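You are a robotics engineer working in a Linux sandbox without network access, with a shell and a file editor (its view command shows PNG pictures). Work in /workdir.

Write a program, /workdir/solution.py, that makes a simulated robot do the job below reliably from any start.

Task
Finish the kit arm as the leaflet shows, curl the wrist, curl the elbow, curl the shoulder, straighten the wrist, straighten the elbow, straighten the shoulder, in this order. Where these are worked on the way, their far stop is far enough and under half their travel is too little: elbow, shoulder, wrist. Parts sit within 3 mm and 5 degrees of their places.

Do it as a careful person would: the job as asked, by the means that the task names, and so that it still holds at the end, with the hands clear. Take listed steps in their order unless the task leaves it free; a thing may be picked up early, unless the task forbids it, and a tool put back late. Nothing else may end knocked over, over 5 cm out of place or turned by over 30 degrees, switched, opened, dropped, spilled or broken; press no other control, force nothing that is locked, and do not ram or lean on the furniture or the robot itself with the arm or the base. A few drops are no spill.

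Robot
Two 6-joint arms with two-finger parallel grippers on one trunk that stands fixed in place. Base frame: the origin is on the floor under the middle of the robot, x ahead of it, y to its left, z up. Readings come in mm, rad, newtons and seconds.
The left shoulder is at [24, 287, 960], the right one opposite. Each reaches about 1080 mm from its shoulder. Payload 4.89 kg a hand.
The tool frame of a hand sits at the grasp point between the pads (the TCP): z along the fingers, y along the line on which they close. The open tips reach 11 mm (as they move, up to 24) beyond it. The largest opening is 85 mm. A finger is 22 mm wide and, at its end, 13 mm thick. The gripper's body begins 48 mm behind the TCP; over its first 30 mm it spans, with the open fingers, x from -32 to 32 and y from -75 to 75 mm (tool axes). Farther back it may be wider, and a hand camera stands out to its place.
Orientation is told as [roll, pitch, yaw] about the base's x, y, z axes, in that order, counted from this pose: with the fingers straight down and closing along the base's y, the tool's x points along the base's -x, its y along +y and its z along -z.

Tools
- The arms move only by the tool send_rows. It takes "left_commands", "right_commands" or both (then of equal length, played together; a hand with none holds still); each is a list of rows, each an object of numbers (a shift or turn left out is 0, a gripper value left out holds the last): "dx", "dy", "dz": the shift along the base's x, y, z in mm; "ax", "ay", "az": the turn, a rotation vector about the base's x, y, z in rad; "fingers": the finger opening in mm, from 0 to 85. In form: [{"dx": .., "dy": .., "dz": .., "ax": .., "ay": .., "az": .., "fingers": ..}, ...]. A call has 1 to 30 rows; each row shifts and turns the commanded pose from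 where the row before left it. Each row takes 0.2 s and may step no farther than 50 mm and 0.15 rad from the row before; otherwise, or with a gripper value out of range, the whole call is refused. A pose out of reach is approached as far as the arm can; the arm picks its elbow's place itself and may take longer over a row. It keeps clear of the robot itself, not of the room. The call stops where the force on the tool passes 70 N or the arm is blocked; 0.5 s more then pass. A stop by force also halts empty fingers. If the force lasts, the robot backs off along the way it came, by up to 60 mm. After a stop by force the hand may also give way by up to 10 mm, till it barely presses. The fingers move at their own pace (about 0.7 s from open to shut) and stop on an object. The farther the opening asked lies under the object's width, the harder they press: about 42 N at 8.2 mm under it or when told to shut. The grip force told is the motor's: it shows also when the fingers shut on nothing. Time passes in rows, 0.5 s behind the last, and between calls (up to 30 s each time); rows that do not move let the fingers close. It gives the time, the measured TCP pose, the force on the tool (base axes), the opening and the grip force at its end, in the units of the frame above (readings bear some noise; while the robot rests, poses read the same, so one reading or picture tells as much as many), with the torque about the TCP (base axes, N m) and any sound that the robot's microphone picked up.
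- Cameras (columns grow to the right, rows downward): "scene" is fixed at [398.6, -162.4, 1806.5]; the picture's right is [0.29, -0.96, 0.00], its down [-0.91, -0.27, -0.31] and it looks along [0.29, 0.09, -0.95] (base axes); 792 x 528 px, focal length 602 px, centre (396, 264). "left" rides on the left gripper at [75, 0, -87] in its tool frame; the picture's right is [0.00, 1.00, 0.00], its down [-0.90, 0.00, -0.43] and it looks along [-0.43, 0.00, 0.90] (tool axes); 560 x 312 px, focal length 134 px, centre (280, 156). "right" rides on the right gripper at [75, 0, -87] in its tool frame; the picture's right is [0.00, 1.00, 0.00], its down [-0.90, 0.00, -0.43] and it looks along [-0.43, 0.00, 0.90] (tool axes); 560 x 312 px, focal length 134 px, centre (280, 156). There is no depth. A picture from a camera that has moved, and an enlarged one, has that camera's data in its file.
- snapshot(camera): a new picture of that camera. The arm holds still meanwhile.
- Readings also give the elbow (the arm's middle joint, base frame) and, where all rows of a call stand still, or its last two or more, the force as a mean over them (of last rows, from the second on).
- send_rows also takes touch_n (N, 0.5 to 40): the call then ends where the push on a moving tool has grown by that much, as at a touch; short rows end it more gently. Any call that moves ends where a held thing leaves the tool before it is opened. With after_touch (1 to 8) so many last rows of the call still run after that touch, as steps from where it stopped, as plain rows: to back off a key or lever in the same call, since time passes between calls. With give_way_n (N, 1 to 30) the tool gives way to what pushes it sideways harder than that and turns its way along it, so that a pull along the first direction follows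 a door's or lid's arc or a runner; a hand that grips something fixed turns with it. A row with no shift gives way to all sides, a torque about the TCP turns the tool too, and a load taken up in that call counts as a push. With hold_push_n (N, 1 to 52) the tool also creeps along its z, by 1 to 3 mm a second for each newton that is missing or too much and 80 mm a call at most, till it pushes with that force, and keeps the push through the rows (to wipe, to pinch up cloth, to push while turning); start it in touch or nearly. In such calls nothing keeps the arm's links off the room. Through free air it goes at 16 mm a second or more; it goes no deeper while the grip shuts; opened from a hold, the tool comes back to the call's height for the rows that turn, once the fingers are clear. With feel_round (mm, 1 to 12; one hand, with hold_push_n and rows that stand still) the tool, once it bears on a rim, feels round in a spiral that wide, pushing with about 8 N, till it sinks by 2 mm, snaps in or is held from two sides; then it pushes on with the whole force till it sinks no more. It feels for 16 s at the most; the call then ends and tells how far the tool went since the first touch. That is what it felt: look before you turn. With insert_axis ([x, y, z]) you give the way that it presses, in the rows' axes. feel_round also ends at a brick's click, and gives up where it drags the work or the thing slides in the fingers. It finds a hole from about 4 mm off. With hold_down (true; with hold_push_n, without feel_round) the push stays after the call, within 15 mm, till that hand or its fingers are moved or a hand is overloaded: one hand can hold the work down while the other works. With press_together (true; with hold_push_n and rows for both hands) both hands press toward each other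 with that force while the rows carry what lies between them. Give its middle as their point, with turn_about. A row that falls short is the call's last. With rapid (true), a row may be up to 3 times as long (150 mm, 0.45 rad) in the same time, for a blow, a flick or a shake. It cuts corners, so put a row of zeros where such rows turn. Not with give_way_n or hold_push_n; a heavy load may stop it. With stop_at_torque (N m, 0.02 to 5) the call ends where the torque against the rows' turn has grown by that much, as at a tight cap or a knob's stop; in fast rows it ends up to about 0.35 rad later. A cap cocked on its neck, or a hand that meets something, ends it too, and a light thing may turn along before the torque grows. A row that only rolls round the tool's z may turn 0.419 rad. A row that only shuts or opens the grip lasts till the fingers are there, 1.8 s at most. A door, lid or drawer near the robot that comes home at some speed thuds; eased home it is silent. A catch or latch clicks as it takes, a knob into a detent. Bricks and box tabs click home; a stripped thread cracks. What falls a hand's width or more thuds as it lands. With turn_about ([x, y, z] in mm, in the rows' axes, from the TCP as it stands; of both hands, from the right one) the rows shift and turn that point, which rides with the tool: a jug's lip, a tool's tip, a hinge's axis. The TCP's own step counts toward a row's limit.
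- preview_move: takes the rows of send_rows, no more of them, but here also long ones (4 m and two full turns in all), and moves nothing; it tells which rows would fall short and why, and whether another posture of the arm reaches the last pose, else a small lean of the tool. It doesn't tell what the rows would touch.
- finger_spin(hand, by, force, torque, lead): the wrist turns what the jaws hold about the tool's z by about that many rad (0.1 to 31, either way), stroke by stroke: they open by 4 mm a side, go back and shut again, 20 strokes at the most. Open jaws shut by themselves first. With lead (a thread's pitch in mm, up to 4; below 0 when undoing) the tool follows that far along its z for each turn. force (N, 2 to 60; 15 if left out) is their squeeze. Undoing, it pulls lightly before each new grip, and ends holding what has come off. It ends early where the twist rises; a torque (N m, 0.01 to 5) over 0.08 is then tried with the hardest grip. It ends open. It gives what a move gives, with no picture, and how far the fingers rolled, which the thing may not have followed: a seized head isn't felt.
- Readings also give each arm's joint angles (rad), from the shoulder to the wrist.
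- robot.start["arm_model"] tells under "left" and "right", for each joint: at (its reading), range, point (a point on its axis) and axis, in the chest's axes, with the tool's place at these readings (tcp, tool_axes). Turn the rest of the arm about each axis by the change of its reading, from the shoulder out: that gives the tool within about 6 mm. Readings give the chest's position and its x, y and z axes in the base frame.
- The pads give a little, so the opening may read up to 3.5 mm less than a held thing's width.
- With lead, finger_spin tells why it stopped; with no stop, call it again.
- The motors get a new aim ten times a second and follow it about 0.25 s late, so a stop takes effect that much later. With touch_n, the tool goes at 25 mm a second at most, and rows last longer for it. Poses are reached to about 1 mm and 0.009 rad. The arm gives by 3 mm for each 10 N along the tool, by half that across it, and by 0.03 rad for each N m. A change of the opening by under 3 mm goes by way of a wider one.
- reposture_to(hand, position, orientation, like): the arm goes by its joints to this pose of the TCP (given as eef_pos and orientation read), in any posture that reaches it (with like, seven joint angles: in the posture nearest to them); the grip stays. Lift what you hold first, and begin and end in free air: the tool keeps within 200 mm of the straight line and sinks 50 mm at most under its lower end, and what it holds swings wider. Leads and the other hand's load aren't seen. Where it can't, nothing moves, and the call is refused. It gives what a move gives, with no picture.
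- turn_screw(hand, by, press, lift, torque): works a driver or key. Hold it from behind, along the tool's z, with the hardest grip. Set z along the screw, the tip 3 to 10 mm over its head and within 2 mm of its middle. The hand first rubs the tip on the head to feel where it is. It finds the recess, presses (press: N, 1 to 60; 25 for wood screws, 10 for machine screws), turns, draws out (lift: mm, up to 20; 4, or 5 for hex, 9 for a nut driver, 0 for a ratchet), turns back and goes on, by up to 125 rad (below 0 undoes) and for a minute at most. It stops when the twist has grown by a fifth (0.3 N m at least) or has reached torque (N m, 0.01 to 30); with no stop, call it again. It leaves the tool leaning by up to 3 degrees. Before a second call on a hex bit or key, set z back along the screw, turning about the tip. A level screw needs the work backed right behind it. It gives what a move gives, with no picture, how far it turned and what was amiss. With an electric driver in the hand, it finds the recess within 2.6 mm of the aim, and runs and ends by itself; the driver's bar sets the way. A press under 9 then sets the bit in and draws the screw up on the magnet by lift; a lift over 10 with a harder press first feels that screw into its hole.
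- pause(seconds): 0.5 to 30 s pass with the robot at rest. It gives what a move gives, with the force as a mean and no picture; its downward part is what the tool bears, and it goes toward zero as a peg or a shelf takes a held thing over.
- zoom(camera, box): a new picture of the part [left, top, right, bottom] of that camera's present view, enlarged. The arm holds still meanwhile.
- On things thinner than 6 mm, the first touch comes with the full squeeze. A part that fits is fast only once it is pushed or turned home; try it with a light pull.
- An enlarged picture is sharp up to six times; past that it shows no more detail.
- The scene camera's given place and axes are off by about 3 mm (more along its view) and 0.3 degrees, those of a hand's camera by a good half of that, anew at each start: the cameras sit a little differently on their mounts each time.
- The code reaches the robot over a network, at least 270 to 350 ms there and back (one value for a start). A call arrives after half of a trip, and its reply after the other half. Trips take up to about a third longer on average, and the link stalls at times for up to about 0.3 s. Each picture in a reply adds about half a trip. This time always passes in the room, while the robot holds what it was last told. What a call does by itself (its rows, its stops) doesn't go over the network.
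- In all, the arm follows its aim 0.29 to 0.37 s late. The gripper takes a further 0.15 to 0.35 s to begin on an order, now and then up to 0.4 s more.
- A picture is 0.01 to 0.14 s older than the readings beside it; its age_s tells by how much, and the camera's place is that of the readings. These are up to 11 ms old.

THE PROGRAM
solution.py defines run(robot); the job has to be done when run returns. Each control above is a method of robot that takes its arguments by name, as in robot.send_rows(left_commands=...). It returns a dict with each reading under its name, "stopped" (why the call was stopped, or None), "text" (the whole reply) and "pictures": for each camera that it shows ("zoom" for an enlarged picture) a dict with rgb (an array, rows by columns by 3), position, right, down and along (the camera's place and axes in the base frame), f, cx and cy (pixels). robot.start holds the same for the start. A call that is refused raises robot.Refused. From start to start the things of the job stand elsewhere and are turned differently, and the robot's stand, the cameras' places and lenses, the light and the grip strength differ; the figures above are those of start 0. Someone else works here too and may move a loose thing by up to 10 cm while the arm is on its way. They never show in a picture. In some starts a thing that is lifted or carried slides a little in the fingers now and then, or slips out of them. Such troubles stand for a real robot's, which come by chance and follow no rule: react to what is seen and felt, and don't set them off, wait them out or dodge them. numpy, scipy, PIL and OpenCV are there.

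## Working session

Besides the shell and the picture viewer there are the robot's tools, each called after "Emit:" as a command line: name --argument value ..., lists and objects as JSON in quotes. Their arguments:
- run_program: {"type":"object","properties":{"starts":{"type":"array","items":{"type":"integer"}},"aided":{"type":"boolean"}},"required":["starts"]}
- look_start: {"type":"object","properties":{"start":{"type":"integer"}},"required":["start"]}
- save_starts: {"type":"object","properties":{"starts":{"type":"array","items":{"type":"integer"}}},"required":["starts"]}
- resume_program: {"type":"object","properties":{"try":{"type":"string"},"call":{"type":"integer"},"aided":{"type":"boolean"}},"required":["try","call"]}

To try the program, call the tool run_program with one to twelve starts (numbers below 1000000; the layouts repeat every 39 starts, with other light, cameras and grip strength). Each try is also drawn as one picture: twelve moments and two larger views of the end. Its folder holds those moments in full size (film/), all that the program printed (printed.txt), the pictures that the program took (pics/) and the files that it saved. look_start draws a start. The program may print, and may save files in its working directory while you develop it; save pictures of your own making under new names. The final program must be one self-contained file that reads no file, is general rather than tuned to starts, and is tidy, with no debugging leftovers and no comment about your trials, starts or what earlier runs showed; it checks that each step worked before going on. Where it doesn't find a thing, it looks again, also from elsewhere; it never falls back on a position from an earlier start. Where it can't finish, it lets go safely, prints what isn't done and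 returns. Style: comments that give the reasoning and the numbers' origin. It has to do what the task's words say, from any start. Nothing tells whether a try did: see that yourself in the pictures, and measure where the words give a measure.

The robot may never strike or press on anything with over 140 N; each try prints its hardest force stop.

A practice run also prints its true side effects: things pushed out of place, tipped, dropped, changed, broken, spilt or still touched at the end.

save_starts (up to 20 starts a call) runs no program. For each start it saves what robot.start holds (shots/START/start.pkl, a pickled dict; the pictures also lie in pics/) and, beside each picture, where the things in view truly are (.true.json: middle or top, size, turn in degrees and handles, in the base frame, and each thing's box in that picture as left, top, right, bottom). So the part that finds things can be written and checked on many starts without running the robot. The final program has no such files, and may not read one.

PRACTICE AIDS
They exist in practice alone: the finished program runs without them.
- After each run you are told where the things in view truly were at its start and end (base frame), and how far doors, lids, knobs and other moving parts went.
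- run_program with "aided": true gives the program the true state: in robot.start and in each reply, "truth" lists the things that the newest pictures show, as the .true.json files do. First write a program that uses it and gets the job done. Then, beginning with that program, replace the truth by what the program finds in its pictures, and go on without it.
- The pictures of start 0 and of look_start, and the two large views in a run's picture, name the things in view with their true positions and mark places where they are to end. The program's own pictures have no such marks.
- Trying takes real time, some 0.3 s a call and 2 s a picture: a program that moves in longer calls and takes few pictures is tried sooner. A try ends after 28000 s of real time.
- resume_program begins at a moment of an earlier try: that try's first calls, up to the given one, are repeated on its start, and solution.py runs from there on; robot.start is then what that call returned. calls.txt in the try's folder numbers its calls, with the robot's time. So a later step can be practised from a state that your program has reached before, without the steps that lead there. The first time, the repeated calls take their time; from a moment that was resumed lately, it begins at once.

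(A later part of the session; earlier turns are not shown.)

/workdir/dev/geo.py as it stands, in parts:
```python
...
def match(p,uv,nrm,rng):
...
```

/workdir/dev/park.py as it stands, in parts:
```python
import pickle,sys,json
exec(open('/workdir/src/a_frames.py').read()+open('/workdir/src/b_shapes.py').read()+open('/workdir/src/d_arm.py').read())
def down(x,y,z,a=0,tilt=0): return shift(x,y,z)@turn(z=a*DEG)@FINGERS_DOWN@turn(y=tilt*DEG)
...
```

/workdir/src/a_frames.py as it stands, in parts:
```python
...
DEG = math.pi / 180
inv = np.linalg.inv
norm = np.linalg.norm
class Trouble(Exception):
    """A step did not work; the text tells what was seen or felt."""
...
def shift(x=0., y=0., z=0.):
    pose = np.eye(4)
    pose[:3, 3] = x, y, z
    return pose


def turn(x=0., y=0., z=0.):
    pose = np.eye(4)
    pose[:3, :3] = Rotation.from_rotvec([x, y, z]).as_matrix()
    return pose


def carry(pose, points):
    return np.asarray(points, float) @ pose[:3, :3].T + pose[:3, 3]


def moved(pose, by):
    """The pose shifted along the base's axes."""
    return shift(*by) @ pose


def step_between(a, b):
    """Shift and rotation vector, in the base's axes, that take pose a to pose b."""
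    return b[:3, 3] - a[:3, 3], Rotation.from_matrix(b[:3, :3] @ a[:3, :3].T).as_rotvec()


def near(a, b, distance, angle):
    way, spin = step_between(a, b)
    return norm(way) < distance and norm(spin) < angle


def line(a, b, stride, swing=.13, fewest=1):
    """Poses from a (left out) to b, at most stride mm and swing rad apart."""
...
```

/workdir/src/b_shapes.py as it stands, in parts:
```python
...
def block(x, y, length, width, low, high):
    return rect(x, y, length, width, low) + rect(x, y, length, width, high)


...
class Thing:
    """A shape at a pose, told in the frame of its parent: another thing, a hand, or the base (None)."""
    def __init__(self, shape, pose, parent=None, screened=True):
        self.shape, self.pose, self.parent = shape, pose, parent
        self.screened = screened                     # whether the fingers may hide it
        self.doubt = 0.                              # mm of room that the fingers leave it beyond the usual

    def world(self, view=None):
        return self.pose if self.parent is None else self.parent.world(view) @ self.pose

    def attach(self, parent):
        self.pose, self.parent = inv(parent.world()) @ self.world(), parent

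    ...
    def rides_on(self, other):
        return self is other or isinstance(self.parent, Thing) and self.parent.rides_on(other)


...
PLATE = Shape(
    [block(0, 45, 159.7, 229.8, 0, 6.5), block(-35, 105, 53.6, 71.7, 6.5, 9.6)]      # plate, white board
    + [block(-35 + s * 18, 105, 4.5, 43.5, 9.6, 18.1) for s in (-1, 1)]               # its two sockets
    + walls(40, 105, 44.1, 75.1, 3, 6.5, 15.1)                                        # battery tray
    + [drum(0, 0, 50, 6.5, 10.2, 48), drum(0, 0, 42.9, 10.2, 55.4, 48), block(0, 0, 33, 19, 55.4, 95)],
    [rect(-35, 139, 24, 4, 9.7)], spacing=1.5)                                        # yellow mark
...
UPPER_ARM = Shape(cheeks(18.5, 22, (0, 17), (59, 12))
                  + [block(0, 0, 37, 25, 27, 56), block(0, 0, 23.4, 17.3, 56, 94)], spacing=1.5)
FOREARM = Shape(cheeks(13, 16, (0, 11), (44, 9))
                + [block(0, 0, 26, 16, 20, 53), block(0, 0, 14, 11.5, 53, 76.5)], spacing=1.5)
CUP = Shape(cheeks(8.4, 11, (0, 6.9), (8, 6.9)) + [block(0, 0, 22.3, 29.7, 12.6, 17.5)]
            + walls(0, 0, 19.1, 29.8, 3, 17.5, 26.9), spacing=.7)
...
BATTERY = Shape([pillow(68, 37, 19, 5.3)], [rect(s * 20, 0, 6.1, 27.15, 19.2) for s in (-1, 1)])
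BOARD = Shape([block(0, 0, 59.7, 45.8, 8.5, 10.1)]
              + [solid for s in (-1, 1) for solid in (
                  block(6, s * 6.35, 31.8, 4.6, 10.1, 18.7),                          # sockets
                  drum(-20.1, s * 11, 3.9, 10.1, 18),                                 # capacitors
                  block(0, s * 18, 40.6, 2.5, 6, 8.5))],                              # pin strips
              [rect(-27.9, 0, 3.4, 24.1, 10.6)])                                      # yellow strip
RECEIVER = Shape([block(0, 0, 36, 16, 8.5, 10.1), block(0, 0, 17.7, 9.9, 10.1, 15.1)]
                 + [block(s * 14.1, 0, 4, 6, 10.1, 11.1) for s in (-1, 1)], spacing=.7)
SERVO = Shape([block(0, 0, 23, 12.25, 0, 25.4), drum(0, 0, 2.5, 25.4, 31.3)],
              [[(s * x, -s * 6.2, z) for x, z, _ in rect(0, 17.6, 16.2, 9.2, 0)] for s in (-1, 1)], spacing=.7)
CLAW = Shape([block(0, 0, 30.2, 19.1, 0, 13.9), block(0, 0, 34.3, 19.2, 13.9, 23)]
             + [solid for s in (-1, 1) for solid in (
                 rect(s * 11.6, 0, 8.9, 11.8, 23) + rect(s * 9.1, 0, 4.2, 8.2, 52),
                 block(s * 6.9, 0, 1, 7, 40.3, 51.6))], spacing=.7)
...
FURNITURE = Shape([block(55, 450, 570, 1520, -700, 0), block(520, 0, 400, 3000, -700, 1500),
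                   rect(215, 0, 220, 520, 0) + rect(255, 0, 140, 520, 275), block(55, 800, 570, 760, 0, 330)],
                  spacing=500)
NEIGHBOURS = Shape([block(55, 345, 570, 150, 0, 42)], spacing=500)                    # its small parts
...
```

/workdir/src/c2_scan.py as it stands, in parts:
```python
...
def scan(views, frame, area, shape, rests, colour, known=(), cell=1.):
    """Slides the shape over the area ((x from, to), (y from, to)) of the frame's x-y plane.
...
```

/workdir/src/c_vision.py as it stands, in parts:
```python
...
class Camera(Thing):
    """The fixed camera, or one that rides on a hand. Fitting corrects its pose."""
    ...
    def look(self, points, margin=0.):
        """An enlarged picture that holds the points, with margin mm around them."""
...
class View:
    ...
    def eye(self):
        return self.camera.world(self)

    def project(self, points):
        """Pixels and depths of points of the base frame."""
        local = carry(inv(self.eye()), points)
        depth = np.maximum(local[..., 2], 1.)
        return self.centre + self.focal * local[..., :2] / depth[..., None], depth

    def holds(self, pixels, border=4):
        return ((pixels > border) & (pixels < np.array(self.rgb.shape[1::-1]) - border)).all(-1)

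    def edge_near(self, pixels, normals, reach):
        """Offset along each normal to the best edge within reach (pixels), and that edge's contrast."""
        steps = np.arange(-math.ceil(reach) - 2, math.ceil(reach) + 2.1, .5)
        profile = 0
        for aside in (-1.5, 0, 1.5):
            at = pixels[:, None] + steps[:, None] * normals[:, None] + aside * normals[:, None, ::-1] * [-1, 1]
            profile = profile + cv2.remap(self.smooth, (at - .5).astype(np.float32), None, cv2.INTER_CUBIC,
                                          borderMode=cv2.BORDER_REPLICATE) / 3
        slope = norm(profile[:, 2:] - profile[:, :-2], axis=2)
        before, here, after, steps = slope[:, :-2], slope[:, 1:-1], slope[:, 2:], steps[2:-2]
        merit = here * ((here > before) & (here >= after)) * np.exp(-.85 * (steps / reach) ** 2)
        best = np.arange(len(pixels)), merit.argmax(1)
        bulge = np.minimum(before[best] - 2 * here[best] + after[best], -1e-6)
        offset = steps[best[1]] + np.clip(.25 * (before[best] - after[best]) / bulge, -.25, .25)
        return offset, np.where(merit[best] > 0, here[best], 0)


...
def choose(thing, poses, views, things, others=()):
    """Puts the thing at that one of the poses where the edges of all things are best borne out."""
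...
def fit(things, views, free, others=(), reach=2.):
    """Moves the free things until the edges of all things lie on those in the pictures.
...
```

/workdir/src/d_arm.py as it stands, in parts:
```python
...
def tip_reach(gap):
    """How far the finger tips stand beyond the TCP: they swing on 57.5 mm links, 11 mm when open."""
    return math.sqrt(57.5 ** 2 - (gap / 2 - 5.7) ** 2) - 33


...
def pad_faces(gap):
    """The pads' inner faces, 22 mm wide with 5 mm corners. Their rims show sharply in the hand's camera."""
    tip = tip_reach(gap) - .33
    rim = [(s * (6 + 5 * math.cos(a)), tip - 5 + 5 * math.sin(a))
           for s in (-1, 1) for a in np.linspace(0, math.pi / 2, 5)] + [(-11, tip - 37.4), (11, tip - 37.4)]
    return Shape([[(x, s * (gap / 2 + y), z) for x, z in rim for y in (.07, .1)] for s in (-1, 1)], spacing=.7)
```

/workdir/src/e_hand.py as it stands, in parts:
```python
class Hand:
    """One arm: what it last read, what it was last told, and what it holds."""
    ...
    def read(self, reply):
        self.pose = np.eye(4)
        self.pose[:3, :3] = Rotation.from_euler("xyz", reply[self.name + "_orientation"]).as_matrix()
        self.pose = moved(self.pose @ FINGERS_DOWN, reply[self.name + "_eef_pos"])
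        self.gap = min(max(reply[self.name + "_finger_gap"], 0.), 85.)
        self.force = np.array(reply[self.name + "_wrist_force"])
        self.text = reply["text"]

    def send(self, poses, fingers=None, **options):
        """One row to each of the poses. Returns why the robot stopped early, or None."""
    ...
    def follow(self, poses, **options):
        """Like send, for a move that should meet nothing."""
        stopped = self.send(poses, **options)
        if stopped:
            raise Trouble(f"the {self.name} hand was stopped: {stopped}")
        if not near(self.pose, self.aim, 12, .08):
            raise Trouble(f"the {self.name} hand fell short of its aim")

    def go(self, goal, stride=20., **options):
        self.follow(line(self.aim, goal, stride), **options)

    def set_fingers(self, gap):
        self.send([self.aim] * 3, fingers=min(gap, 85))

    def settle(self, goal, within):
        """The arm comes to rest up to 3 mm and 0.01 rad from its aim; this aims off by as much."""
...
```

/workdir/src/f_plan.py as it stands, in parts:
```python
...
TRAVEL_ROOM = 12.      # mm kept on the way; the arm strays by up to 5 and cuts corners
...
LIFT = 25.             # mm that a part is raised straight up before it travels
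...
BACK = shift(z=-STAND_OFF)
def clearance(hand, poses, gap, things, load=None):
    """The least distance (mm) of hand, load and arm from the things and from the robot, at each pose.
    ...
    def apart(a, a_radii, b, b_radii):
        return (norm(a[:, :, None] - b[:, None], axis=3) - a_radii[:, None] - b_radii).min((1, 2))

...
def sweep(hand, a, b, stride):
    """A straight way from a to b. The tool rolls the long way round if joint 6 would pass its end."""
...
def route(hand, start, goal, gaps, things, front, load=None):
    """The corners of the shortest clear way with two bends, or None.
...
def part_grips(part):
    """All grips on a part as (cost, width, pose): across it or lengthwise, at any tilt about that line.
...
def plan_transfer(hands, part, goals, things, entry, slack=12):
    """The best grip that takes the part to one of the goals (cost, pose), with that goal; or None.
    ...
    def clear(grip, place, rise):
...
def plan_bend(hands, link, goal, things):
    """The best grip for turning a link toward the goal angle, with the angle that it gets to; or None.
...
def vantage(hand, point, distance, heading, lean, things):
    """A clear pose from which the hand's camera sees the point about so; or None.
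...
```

```bash
cd /workdir/src; cat > g_job.py <<'E'


# ---------------------------------------------------------------- the job

DESK_HEIGHT = 740.                          # a usual desk; only where the search for the kit begins
REACHABLE = (350, 1000), (-400, 400)        # where the kit is looked for, in the base frame
MAT = (-205, 100), (-275, 250)              # where its parts are laid out, in the kit frame
TABLE = (-215, 140), (-290, 400)            # and where one may roll
STILL = (0, 0, 0, 0, 0, 0)


class Link(Thing):
    """A link of the kit arm. widths: front to back and side to side, where it is gripped."""

    def __init__(self, name, shape, parent, height, travel, grip_height, widths):
        super().__init__(shape, shift(z=height), parent)
        self.name, self.travel, self.grip_height, self.widths = name, travel * DEG, grip_height, widths

    @property
    def angle(self):
        return math.atan2(self.pose[2, 1], self.pose[1, 1])

    @angle.setter
    def angle(self, angle):
        self.pose = shift(*self.pose[:3, 3]) @ turn(x=angle)


class Part(Thing):
    """A loose part and its seat on a host.

    entry: mm above the seat at which it is clear of the host. push: the most it is pressed with (N).
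    """

    def __init__(self, name, shape, colour, host, seat, grip_height, entry, push, two_way=True, snaps=True):
        super().__init__(shape, np.eye(4))
        self.name, self.colour, self.host, self.grip_height = name, colour, host, grip_height
        self.entry, self.push, self.snaps = entry, push, snaps
        self.seats = [seat, seat @ turn(z=math.pi)] if two_way else [seat]
        self.grips = part_grips(self)
        self.known = False

    def rests(self):
        """The ways it can lie on a table: upright, on its side, on its end and upside down."""
        return [lying(self.shape, pose) for pose in (np.eye(4), turn(x=90 * DEG), turn(y=90 * DEG), turn(x=math.pi))]

    def is_home(self):
        # The task allows 3 mm and 5 degrees; the rest is left for the error of measuring.
        return self.known and self.host.known and any(
            near(self.world(), self.host.world() @ seat, 2.6, 4.5 * DEG) for seat in self.seats)


def lying(shape, pose):
    """The turned shape with its middle over the origin and its lowest corner at z = 0."""
    corners = carry(pose, shape.box)
    return moved(pose, -np.r_[corners[:, :2].mean(0), corners[:, 2].min()])


def around(point, reach):
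    return (point[0] - reach, point[0] + reach), (point[1] - reach, point[1] + reach)


class Job:
    def __init__(self, robot):
        self.robot, self.scene = robot, Camera(robot, "scene")
        self.hands = [Hand(robot, "left"), Hand(robot, "right")]
        self.hand = self.hands[0]                   # the one at work; the other is parked
        self.kit = kit = Thing(PLATE, np.eye(4))
        # Heights of the pivots as measured; the travels are those drawn on the kit's card.
        shoulder = Link("shoulder", UPPER_ARM, kit, 85, 30, 40, (26.3, 45))
        elbow = Link("elbow", FOREARM, shoulder, 85, 80, 33, (19, 33))
        wrist = Link("wrist", CUP, elbow, 70, 50, 17, (29.8, 22.3))
        self.links = [shoulder, elbow, wrist]
        across = turn(z=-90 * DEG)                  # this puts the board's yellow strip at the yellow mark
        battery = Part("battery", BATTERY, (40, 150, 80), kit, shift(40, 105, 6.5) @ across, 16, 13, 6, snaps=False)
        board = Part("servo board", BOARD, (40, 40, 40), kit, shift(-35, 105, 12.1) @ across, 9.3, 10, 26, two_way=False)
        receiver = Part("receiver", RECEIVER, (180, 50, 45), board, shift(6, 0, 12.6), 9.3, 10, 26)
        servo = Part("claw servo", SERVO, (110, 60, 170), wrist, shift(z=17.5) @ across, 19, 14, 12)
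        claw = Part("claw", CLAW, (200, 200, 200), servo, shift(z=17.5), 17, 18, 12)
        self.parts = [battery, board, receiver, servo, claw]           # in the leaflet's order
        self.room = [Thing(FURNITURE, np.eye(4), kit), Thing(NEIGHBOURS, np.eye(4), kit)]
        self.to_do = ([(f"fit the {part.name}", self.mount, part) for part in self.parts]
                      + [(f"curl the {link.name}", self.bend, link, link.travel) for link in (wrist, elbow, shoulder)]
                      + [(f"straighten the {link.name}", self.bend, link, 0.) for link in (wrist, elbow, shoulder)])

    def seen(self, *but):
        """The things whose places are known, without what the hand holds."""
        things = [self.kit, *self.links, *(part for part in self.parts if part.known)]
        return [thing for thing in things if thing not in but and thing is not self.hand.load]

    def obstacles(self, *but):
        for part in self.parts:
            part.doubt = 0. if part.is_home() else 3.
        return self.seen(*but) + self.room

    def choices(self):
        """Both hands with a cost, so that they do not take turns for nothing."""
        return [(.8 * (hand is not self.hand and self.hand.surveyed), hand) for hand in self.hands]

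    # ------------------------------------------------------------ getting about

    def park_both(self):
        """The hands start high above everything, so they go straight apart."""
        for hand in self.hands:
            hand.follow(sweep(hand, hand.aim, hand.park, 45))

    def travel(self, goal, fingers=None):
        hand = self.hand
        load = carry(hand.load.pose, hand.load.shape.box) if hand.load else None
        setting = {hand.gap, fingers or hand.gap}, self.obstacles(), -self.kit.pose[:3, 0], load
        corners = route(hand, hand.aim, goal, *setting)
        if not corners:
            halves = route(hand, hand.aim, hand.park, *setting), route(hand, hand.park, goal, *setting)
            if not all(halves):
                raise Trouble(f"there is no clear way for the {hand.name} hand")
            corners = halves[0] + halves[1]
        poses = []
        for a, b in zip(corners, corners[1:]):
            if not near(a, b, .01, 1e-4):
                poses += sweep(hand, a, b, 24 if hand.load else 42) + [b]      # a still row keeps the corner
        hand.follow(poses + [goal], fingers=fingers)

    def use(self, hand):
        if hand is not self.hand:
            self.travel(self.hand.park, 85)
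            self.hand = hand
        if not hand.surveyed:
            self.survey()

    def stand_before(self, point, distance, heading=0., lean=0., hands=None):
        """Brings a camera to where it sees the point (kit frame), and returns that camera."""
        heading += math.atan2(self.kit.pose[1, 0], self.kit.pose[0, 0])
        for hand in hands or sorted(self.hands, key=lambda hand: hand is not self.hand):
            pose = vantage(hand, carry(self.kit.pose, point), distance, heading, lean, self.obstacles())
            if pose is not None:
                if not hands:
                    self.use(hand)
                self.travel(pose, 85)
                return hand.camera
        raise Trouble("no camera can be brought there")

    # ------------------------------------------------------------ finding things

    def find_kit(self):
        """Looks for the kit with the scene camera, and failing that with those of the hands."""
        frame, kit = shift(z=DESK_HEIGHT), self.kit
        corners = [(x, y, DESK_HEIGHT) for x, y in itertools.product(*REACHABLE)]
        views = [hand.camera.look(corners) for hand in self.hands]
        self.park_both()
        for view in [self.scene.look(corners, 60)] + views:
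            results = []
            for _, kit.pose in scan([view], frame, REACHABLE, PLATE, [np.eye(4)], (200, 160, 100), cell=3.)[:4]:
                results.append((fit(self.seen(), [view], {kit: (10, 10, 10, 0, 0, 4)}, reach=9), kit.pose))
            share, kit.pose = max(results, key=lambda result: result[0])
            if share > .5:
                return
        raise Trouble("the kit is not to be seen")

    def survey(self):
        """Measures the kit and the mount of the working hand's camera together, from three sides.

        The pads are in the pictures too: they tie the camera to the fingers.
        """
        hand, kit, views = self.hand, self.kit, []
        for distance, heading in (300, 0), (190, 70 * DEG), (190, -70 * DEG):
            camera = self.stand_before([-10, 85, 10], distance, heading, hands=[hand])
            pads = Thing(pad_faces(hand.gap), np.eye(4), hand, screened=False)
            views.append(camera.look(carry(kit.pose, block(0, 75, 160, 170, 6, 18))))
            if len(views) == 1:                      # the scene camera leaves the kit up to 10 mm off
                offsets = itertools.product(range(-12, 13, 3), repeat=2)
                choose(kit, [kit.pose @ shift(x, y) for x, y in offsets], views, [kit], self.seen())
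            views.append(camera.look(pads.corners(), 4))
            free = {kit: (5, 5, 5, 0, 0, 1), camera: (2, 2, 4, .2, .2, .2)}
            share = fit([kit, pads], views, free, self.seen(), reach=3.5)
        if share < .45:
            raise Trouble("the kit does not look as it should")
        hand.surveyed = True

    def cover(self, camera, area):
        """Enlarged pictures of the area (kit frame) and of what sticks out of it, some 200 mm square each."""
        cuts = [np.linspace(low - 35, high + 35, math.ceil((high - low + 70) / 210) + 1) for low, high in area]
        return [camera.look(carry(self.kit.pose, [(x, y, 10) for x in xs for y in ys]), 5)
                for xs in zip(cuts[0], cuts[0][1:]) for ys in zip(cuts[1], cuts[1][1:])]

    def refine(self, part, views, spreads, reach):
        """Fits a loose part, with spreads about level axes through its middle."""
        pivot = Thing(None, shift(*carry(part.world(), part.shape.middle)))
        part.attach(pivot)
        share = fit([part], views, {pivot: spreads}, self.seen(part), reach)
        part.attach(self.kit)
        return share

    def search(self, part, views, area, rests, spreads=(3, 3, .3, 0, 0, 6)):
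        """The likely places of the part as (merit, pose in the kit frame), best first.

        The merit adds the scan's score to the fit's support: over 1 for the part, mostly under 0.85 for others.
        """
        before, found = (part.pose, part.parent), []
        for score, pose in scan(views, self.kit.pose, area, part.shape, rests, part.colour, self.seen(part)):
            view = min(views, key=lambda view: view.off_centre(carry(pose, part.shape.middle)))
            part.pose, part.parent = pose, None
            found.append((score + self.refine(part, [view], spreads, 3), part.pose))
        part.pose, part.parent = before
        return sorted(found, key=lambda match: -match[0])

    def take_stock(self):
        """Finds all parts, so that none is knocked over while another is fetched."""
        views = self.cover(self.scene, MAT)
        for part in self.parts:
            merit, pose = self.search(part, views, MAT, [np.eye(4)])[0]
            if merit > 1.:
                part.pose, part.parent, part.known = pose, self.kit, True
        for part in self.parts:
            if not part.known:
                self.locate(part)

    def outlooks(self, part):
        """Pictures and the area that they show: first round the part's last place, then from ever other sides."""
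        if part.parent:
            last = carry(inv(self.kit.pose), part.world()[:3, 3])
            area = np.clip(around(last, 130), np.array(TABLE)[:, :1], np.array(TABLE)[:, 1:])
            yield self.cover(self.stand_before([*area.mean(1), 0], 400), area), area
        for y, heading in (0, 0), (120, -50 * DEG), (-120, 50 * DEG):
            yield self.cover(self.stand_before([-50, y, 0], 480, heading), TABLE), TABLE
        self.travel(self.hand.park, 85)
        yield self.cover(self.scene, TABLE), TABLE

    def locate(self, part):
        """Finds a part that may lie anywhere and anyhow."""
        part.known, rejected = False, []
        for views, area in self.outlooks(part):
            for merit, pose in self.search(part, views, area, part.rests(), (3, 3, 5, 3, 3, 6))[:3]:
                place = carry(pose, part.shape.middle)
                if merit > .7 and all(norm(place - other) > 20 for other in rejected):
                    if self.inspect(part, place):
                        return
                    rejected.append(place)
        raise Trouble(f"the {part.name} is not to be seen")

    def inspect(self, part, place):
        """Looks for the part closely at that place; a second side tells its height and tilt."""
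        spot = [carry(self.kit.pose, place)]
        views = [self.stand_before(place, 230, -30 * DEG).look(spot, 55)]
        matches = self.search(part, views, around(place, 20), part.rests(), (3, 3, 5, 5, 5, 6))
        if matches[0][0] < .8:
            return False
        views.append(self.stand_before(place, 230, 40 * DEG).look(spot, 55))
        results = []
        for _, part.pose in matches[:4]:
            part.parent = self.kit
            results.append((self.refine(part, views, (4, 4, 8, 8, 8, 6), 5), part.pose))
        share, part.pose = max(results, key=lambda result: result[0])
        part.known = share > .45
        return part.known

    def confirm(self, part):
        """Measures the part from just above its grip, and tells whether it is still there."""
        view = self.hand.camera.look(part.corners(), 14)
        place = carry(inv(self.kit.pose) @ part.world(), part.shape.middle)
        rest = moved(inv(self.kit.pose) @ part.world(), -place * [1, 1, 0])
        merit, pose = self.search(part, [view], around(place, 10), [rest])[0]
        part.known = merit > .9
        if part.known:
            part.pose, part.parent = pose, self.kit
        return part.known

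    def freedom(self, host):
        """How far the kit and the joints under the host may be off when they are seen again."""
        free = {link: (0, 0, 0, 1.5, 0, 0) for link in self.links if host.rides_on(link)}
        return {self.kit: (.6, .6, .3, 0, 0, .15), **free}

    def check_seat(self, part, camera):
        """Measures the part at its seat, and tells whether it sits there."""
        part.pose = min(part.seats, key=lambda seat: norm(step_between(part.host.world() @ seat, part.world())[1]))
        part.parent = part.host
        view = camera.look(part.corners(), 18)
        part.known = fit([part, *self.seen(part)], [view], {part: (1, 1, 1, 2, 2, 2), **self.freedom(part)}) > .4
        return part.is_home()

    def measure_arm(self):
        """Measures the three joints from the front, where their angles show best."""
        riders = [thing for thing in self.seen() if thing.rides_on(self.links[0])]
        points = np.vstack([thing.corners() for thing in riders])
        middle = carry(inv(self.kit.pose), (points.min(0) + points.max(0)) / 2)
        camera = self.stand_before(middle, 300, lean=45 * DEG)
        views = [camera.look(np.vstack([thing.corners() for thing in things]), 20)
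                 for things in (riders[:2], riders[1:])]
        for link in self.links:                      # from the foot up, since each carries the next
            poses = [shift(*link.pose[:3, 3]) @ turn(x=angle) for angle in np.arange(0, link.travel + .02, 2 * DEG)]
            own = [link] if link is not self.links[-1] else riders[2:]
            choose(link, poses, views, own, [self.kit])
            fit(own, views, {link: (0, 0, 0, 2, 0, 0)}, [self.kit])
        if fit(riders + [self.kit], views, self.freedom(self.links[-1])) < .35:
            raise Trouble("the kit's arm does not look as it should")

    # ------------------------------------------------------------ handling the parts

    def free_places(self, part):
        """Goals (cost, pose) on the mat from which the part can be gripped anew.

        A part that is upside down can't be turned over in one grip. It is leant on its end instead,
        so far over that it tips upright when it is let go.
        """
        here = carry(inv(self.kit.pose), part.world()[:3, 3])
        spots = [(-135, y, 0) for y in range(-210, 181, 65)] + [(x, -180, 0) for x in (-55, 20)]
        spots = [spot for spot in spots if all(
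            thing.shape.distance(carry(inv(thing.world()) @ self.kit.pose, [spot]), np.zeros(1))[0] > 48
            for thing in self.seen(part))]
        # Near the robot both arms can come from straight above.
        spots.sort(key=lambda spot: norm(here - spot) + 2 * max(norm(carry(self.kit.pose, spot)[:2]) - 650, 0))
        leans = (0,) if part.world()[2, 2] > -.5 else (-68, 68)
        return [(k / 4, self.kit.pose @ shift(*spot) @ turn(z=angle * DEG) @ lying(part.shape, turn(y=lean * DEG)))
                for k, spot in enumerate(spots[:3]) for angle in range(0, 360, 45) for lean in leans]

    def plan(self, part):
        """A grip and where it takes the part: to its seat (told too) or else to a better place on the mat."""
        seats = [(0, part.host.world() @ seat) for seat in part.seats]
        for goals, slack in (seats, 12), (seats, 7), (self.free_places(part), 12), (self.free_places(part), 7):
            plan = plan_transfer(self.choices(), part, goals, self.obstacles(part), part.entry, slack)
            if plan:
                return (*plan, next((seat for seat, (_, goal) in zip(part.seats, seats) if goal is plan[1]), None))
        raise Trouble(f"there is no way to grip the {part.name}")

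    def fetch(self, part):
        """Grips and lifts the part. Returns the plan for it."""
        for looks in range(4):
            grip, goal, seat = self.plan(part)
            self.use(grip.hand)
            hand, tool = grip.hand, part.world() @ grip.pose
            if looks and near(hand.pose, tool @ BACK, 6, 6 * DEG) and abs(hand.gap - grip.opening) < 2:
                break
            self.travel(tool @ BACK, grip.opening)
            if not self.confirm(part):
                raise Trouble(f"the {part.name} is no longer where it was")
        else:
            raise Trouble(f"the {part.name} looks different each time")
        hand.follow(line(hand.aim, tool @ shift(z=-40), 10) + line(tool @ shift(z=-40), tool @ shift(z=-3), 5), touch_n=6)
        hand.settle(tool, .45)
        hand.set_fingers(0)
        if abs(hand.gap - grip.width) > 3:           # the pads give a little
            part.known = False
            hand.set_fingers(grip.opening)
            raise Trouble(f"the fingers did not close on the {part.name}")
        # The pads square and centre the part; along them it stays where the hand met it.
        part.pose, part.parent = moved(inv(grip.pose), (inv(hand.pose) @ tool)[:3, 3] * [1, 0, 1]), hand
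        hand.load, hand.opening = part, grip.opening
        hand.go(moved(hand.aim, [0, 0, LIFT]), stride=8)
        return goal, seat

    def measure_load(self, host, beside):
        """Measures the held part, which may have slid down or swivelled, and the host near that point."""
        hand, part = self.hand, self.hand.load
        if hand.gap < 4:
            raise Trouble(f"the {part.name} is no longer in the fingers")
        view = hand.camera.look(np.vstack([part.corners(), beside]), 20)
        pivot = shift(z=tip_reach(hand.gap) - 5)
        slid = [moved(pivot @ turn(y=angle * DEG) @ inv(pivot) @ part.pose, -down * hand.pose[2, :3])
                for down in (0, 2, 4, 6, 9, 12) for angle in (0, -6, 6, -12, 12, -20, 20, -30, 30)]
        choose(part, slid, [view], [part], self.seen())
        # One picture hardly tells how far off a small part is, so a shift is taken for a slide down.
        if fit([part, *self.seen()], [view], {part: (.5, .5, 2, 3, 3, 3), **self.freedom(host)}) < .35:
            raise Trouble(f"the {part.name} does not hang in the fingers as it should")

    def press_home(self, part, seat):
        """Lowers the part in steps of 3 mm (6 N when it bears) till it snaps in or its force is reached."""
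        hand, snapped = self.hand, False
        up, tare = seat[:3, 2], hand.force
        for _ in range(14):
            hand.send(line(hand.aim, moved(hand.aim, -3 * up), 1.5))
            push, height = (hand.force - tare) @ up, (inv(seat) @ part.world())[2, 3]
            snapped = "snap" in hand.text
            if snapped or push > part.push or height < -8:
                break
        hand.send([moved(hand.aim, max(push - 2, 0) / 2 * up)])       # the arm gives 1 mm for 2 N
        if snapped or not part.snaps or height > part.entry / 4:
            return snapped or abs(height) < part.entry / 3 and not part.snaps
        # Nothing was heard, though it is deep enough: a light pull tells whether it is fast.
        hand.send(line(hand.aim, moved(hand.aim, 4 * up), 1.5))
        fast = (hand.force - tare) @ up < -3
        hand.send([moved(hand.aim, -3 * up)])
        return fast

    def insert(self, part, seat):
        hand = self.hand

        def above(height):
            return part.host.world() @ seat @ shift(z=height) @ inv(part.pose)

        self.travel(above(part.entry + TRAVEL_ROOM))
        # What the camera tells least well lies along the tool's x, so further tries go aside that way.
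        for aside in 0, 2.5, -2.5:
            self.measure_load(part.host, (part.host.world() @ seat)[:3, 3])
            if clearance(hand, [above(part.entry), above(2)], hand.gap, self.obstacles()[:-1]).min() < -1:
                raise Trouble(f"the {part.name} has turned too far in the fingers")
            goal = moved(above(part.entry), aside * hand.pose[:3, 0] * [1, 1, 0])
            hand.go(goal, stride=5)
            hand.settle(goal, .35)
            if self.press_home(part, part.host.world() @ seat):
                self.let_go()
                if not self.check_seat(part, hand.camera):
                    raise Trouble(f"the {part.name} does not sit in its place")
                return
            hand.go(moved(goal, [0, 0, 4]), stride=3)
        raise Trouble(f"the {part.name} does not go in")

    def set_down(self, part, goal):
        hand = self.hand
        self.travel(moved(goal, [0, 0, LIFT]) @ inv(part.pose))
        self.measure_load(self.kit, goal[:3, 3])
        tool = goal @ inv(part.pose)
        hand.go(moved(tool, [0, 0, 8]), stride=8)
        hand.send(line(hand.aim, moved(tool, [0, 0, -10]), 1.5), touch_n=2.5)
        self.let_go()
        part.known = goal[2, 2] > .9                 # one that was leant has tipped over

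    def let_go(self):
        hand = self.hand
        hand.load.attach(self.kit)
        hand.load = None
        hand.set_fingers(hand.opening)
        hand.go(hand.aim @ BACK, stride=15)

    def free_hand(self):
        """After trouble: sets down what the hand still holds, and gets it clear."""
        hand, part = self.hand, self.hand.load
        if part and hand.gap > 4:
            for _, goal in self.free_places(part):
                tool = goal @ inv(part.pose)
                if clearance(hand, [tool, tool @ BACK], hand.opening, self.obstacles()).min() > -1:
                    try:
                        return self.set_down(part, goal)
                    except Trouble as trouble:
                        print(trouble)
                        break
        if hand.load:
            if hand.gap > 4:                         # it is put on whatever lies under it
                hand.send(line(hand.aim, moved(hand.aim, [0, 0, self.kit.pose[2, 3] - hand.aim[2, 3]]), 4), touch_n=3)
                hand.set_fingers(hand.opening)
            part.attach(self.kit)
            part.known, hand.load = False, None
        if not near(hand.aim, hand.park, 20, .1):
            hand.send(line(hand.aim, hand.aim @ BACK, 15), touch_n=15)

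    # ------------------------------------------------------------ the steps

    def mount(self, part):
        for _ in range(9):
            try:
                if not part.known:
                    self.locate(part)
                if part.is_home():
                    part.attach(part.host)
                    return
                goal, seat = self.fetch(part)
                if seat is None:
                    self.set_down(part, goal)
                else:
                    self.insert(part, seat)
            except Trouble as trouble:
                print(trouble)
                self.free_hand()
        if not part.is_home():
            raise Trouble(f"the {part.name} could not be fitted")

    def swing(self, link, goal):
        """Grips the link and leads it round its pivot, as far toward the goal as one grip allows."""
        plan = plan_bend(self.choices(), link, goal, self.obstacles())
        if not plan:
            raise Trouble(f"there is no way to grip the {link.name}")
        (hand, grip, width, opening), angle = plan
        self.use(hand)
        pivot = link.world()
        self.travel(pivot @ grip @ BACK, opening)
        hand.go(pivot @ grip, stride=6, touch_n=5)
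        hand.settle(pivot @ grip, .6)
        hand.set_fingers(width - 5)                  # about 25 N
        try:
            if abs(hand.gap - width) > 4:
                raise Trouble(f"the fingers did not close on the {link.name}")
            held, by = inv(pivot) @ hand.aim, angle - link.angle
            steps = np.linspace(0, by, math.ceil(abs(by) / (3.5 * DEG)) + 1)[1:]
            hand.send([pivot @ turn(x=step) @ held for step in steps], touch_n=18)
            link.angle = min(max(angle, 0), link.travel)
        finally:
            hand.set_fingers(opening)
        hand.go(hand.aim @ BACK, stride=15)

    def bend(self, link, goal):
        # Pads and arm give by some 3 degrees, so the hand aims that far past the stop.
        beyond = goal + (3.5 * DEG if goal else -3.5 * DEG)
        for _ in range(6):
            try:
                self.swing(link, beyond)
            except Trouble as trouble:
                print(trouble)
                self.free_hand()
            self.measure_arm()
            if abs(link.angle - goal) < 2.5 * DEG:
                return
        raise Trouble(f"the {link.name} stands at {link.angle / DEG:.0f} degrees")

    def work(self):
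        self.find_kit()
        self.take_stock()
        while self.to_do:
            _, step, *arguments = self.to_do[0]
            if step == self.bend and len(self.to_do) == 6:
                self.measure_arm()
            step(*arguments)
            del self.to_do[0]
        self.travel(self.hand.park, 85)


def run(robot):
    job = Job(robot)
    try:
        job.work()
        print("done")
    except (Trouble, robot.Refused) as trouble:
        print(f"stopped: {trouble}")
        print("not done: " + ", ".join(step[0] for step in job.to_do))
        job.free_hand()
E
python3 - <<'E'
s=open('/workdir/src/c_vision.py').read()
s=s.replace('''    def edge_near(self''','''    def off_centre(self, point):
        return abs(self.project(point)[0] / self.rgb.shape[1::-1] - .5).max()

    def edge_near(self''')
open('/workdir/src/c_vision.py','w').write(s)
s=open('/workdir/src/b_shapes.py').read()
s=s.replace("        self.screened = screened ","        self.known = True\n        self.screened = screened ")
open('/workdir/src/b_shapes.py','w').write(s)
E
cat > /workdir/dev/build.sh <<'E'
#!/bin/bash
cd /workdir/src; cat a_frames.py b_shapes.py c_vision.py c2_scan.py d_arm.py e_hand.py f_plan.py g_job.py "$@" > ../solution.py
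E
chmod +x /workdir/dev/build.sh; /workdir/dev/build.sh; wc /workdir/solution.py
```

```text
 1351  9219 70168 /workdir/solution.py
```

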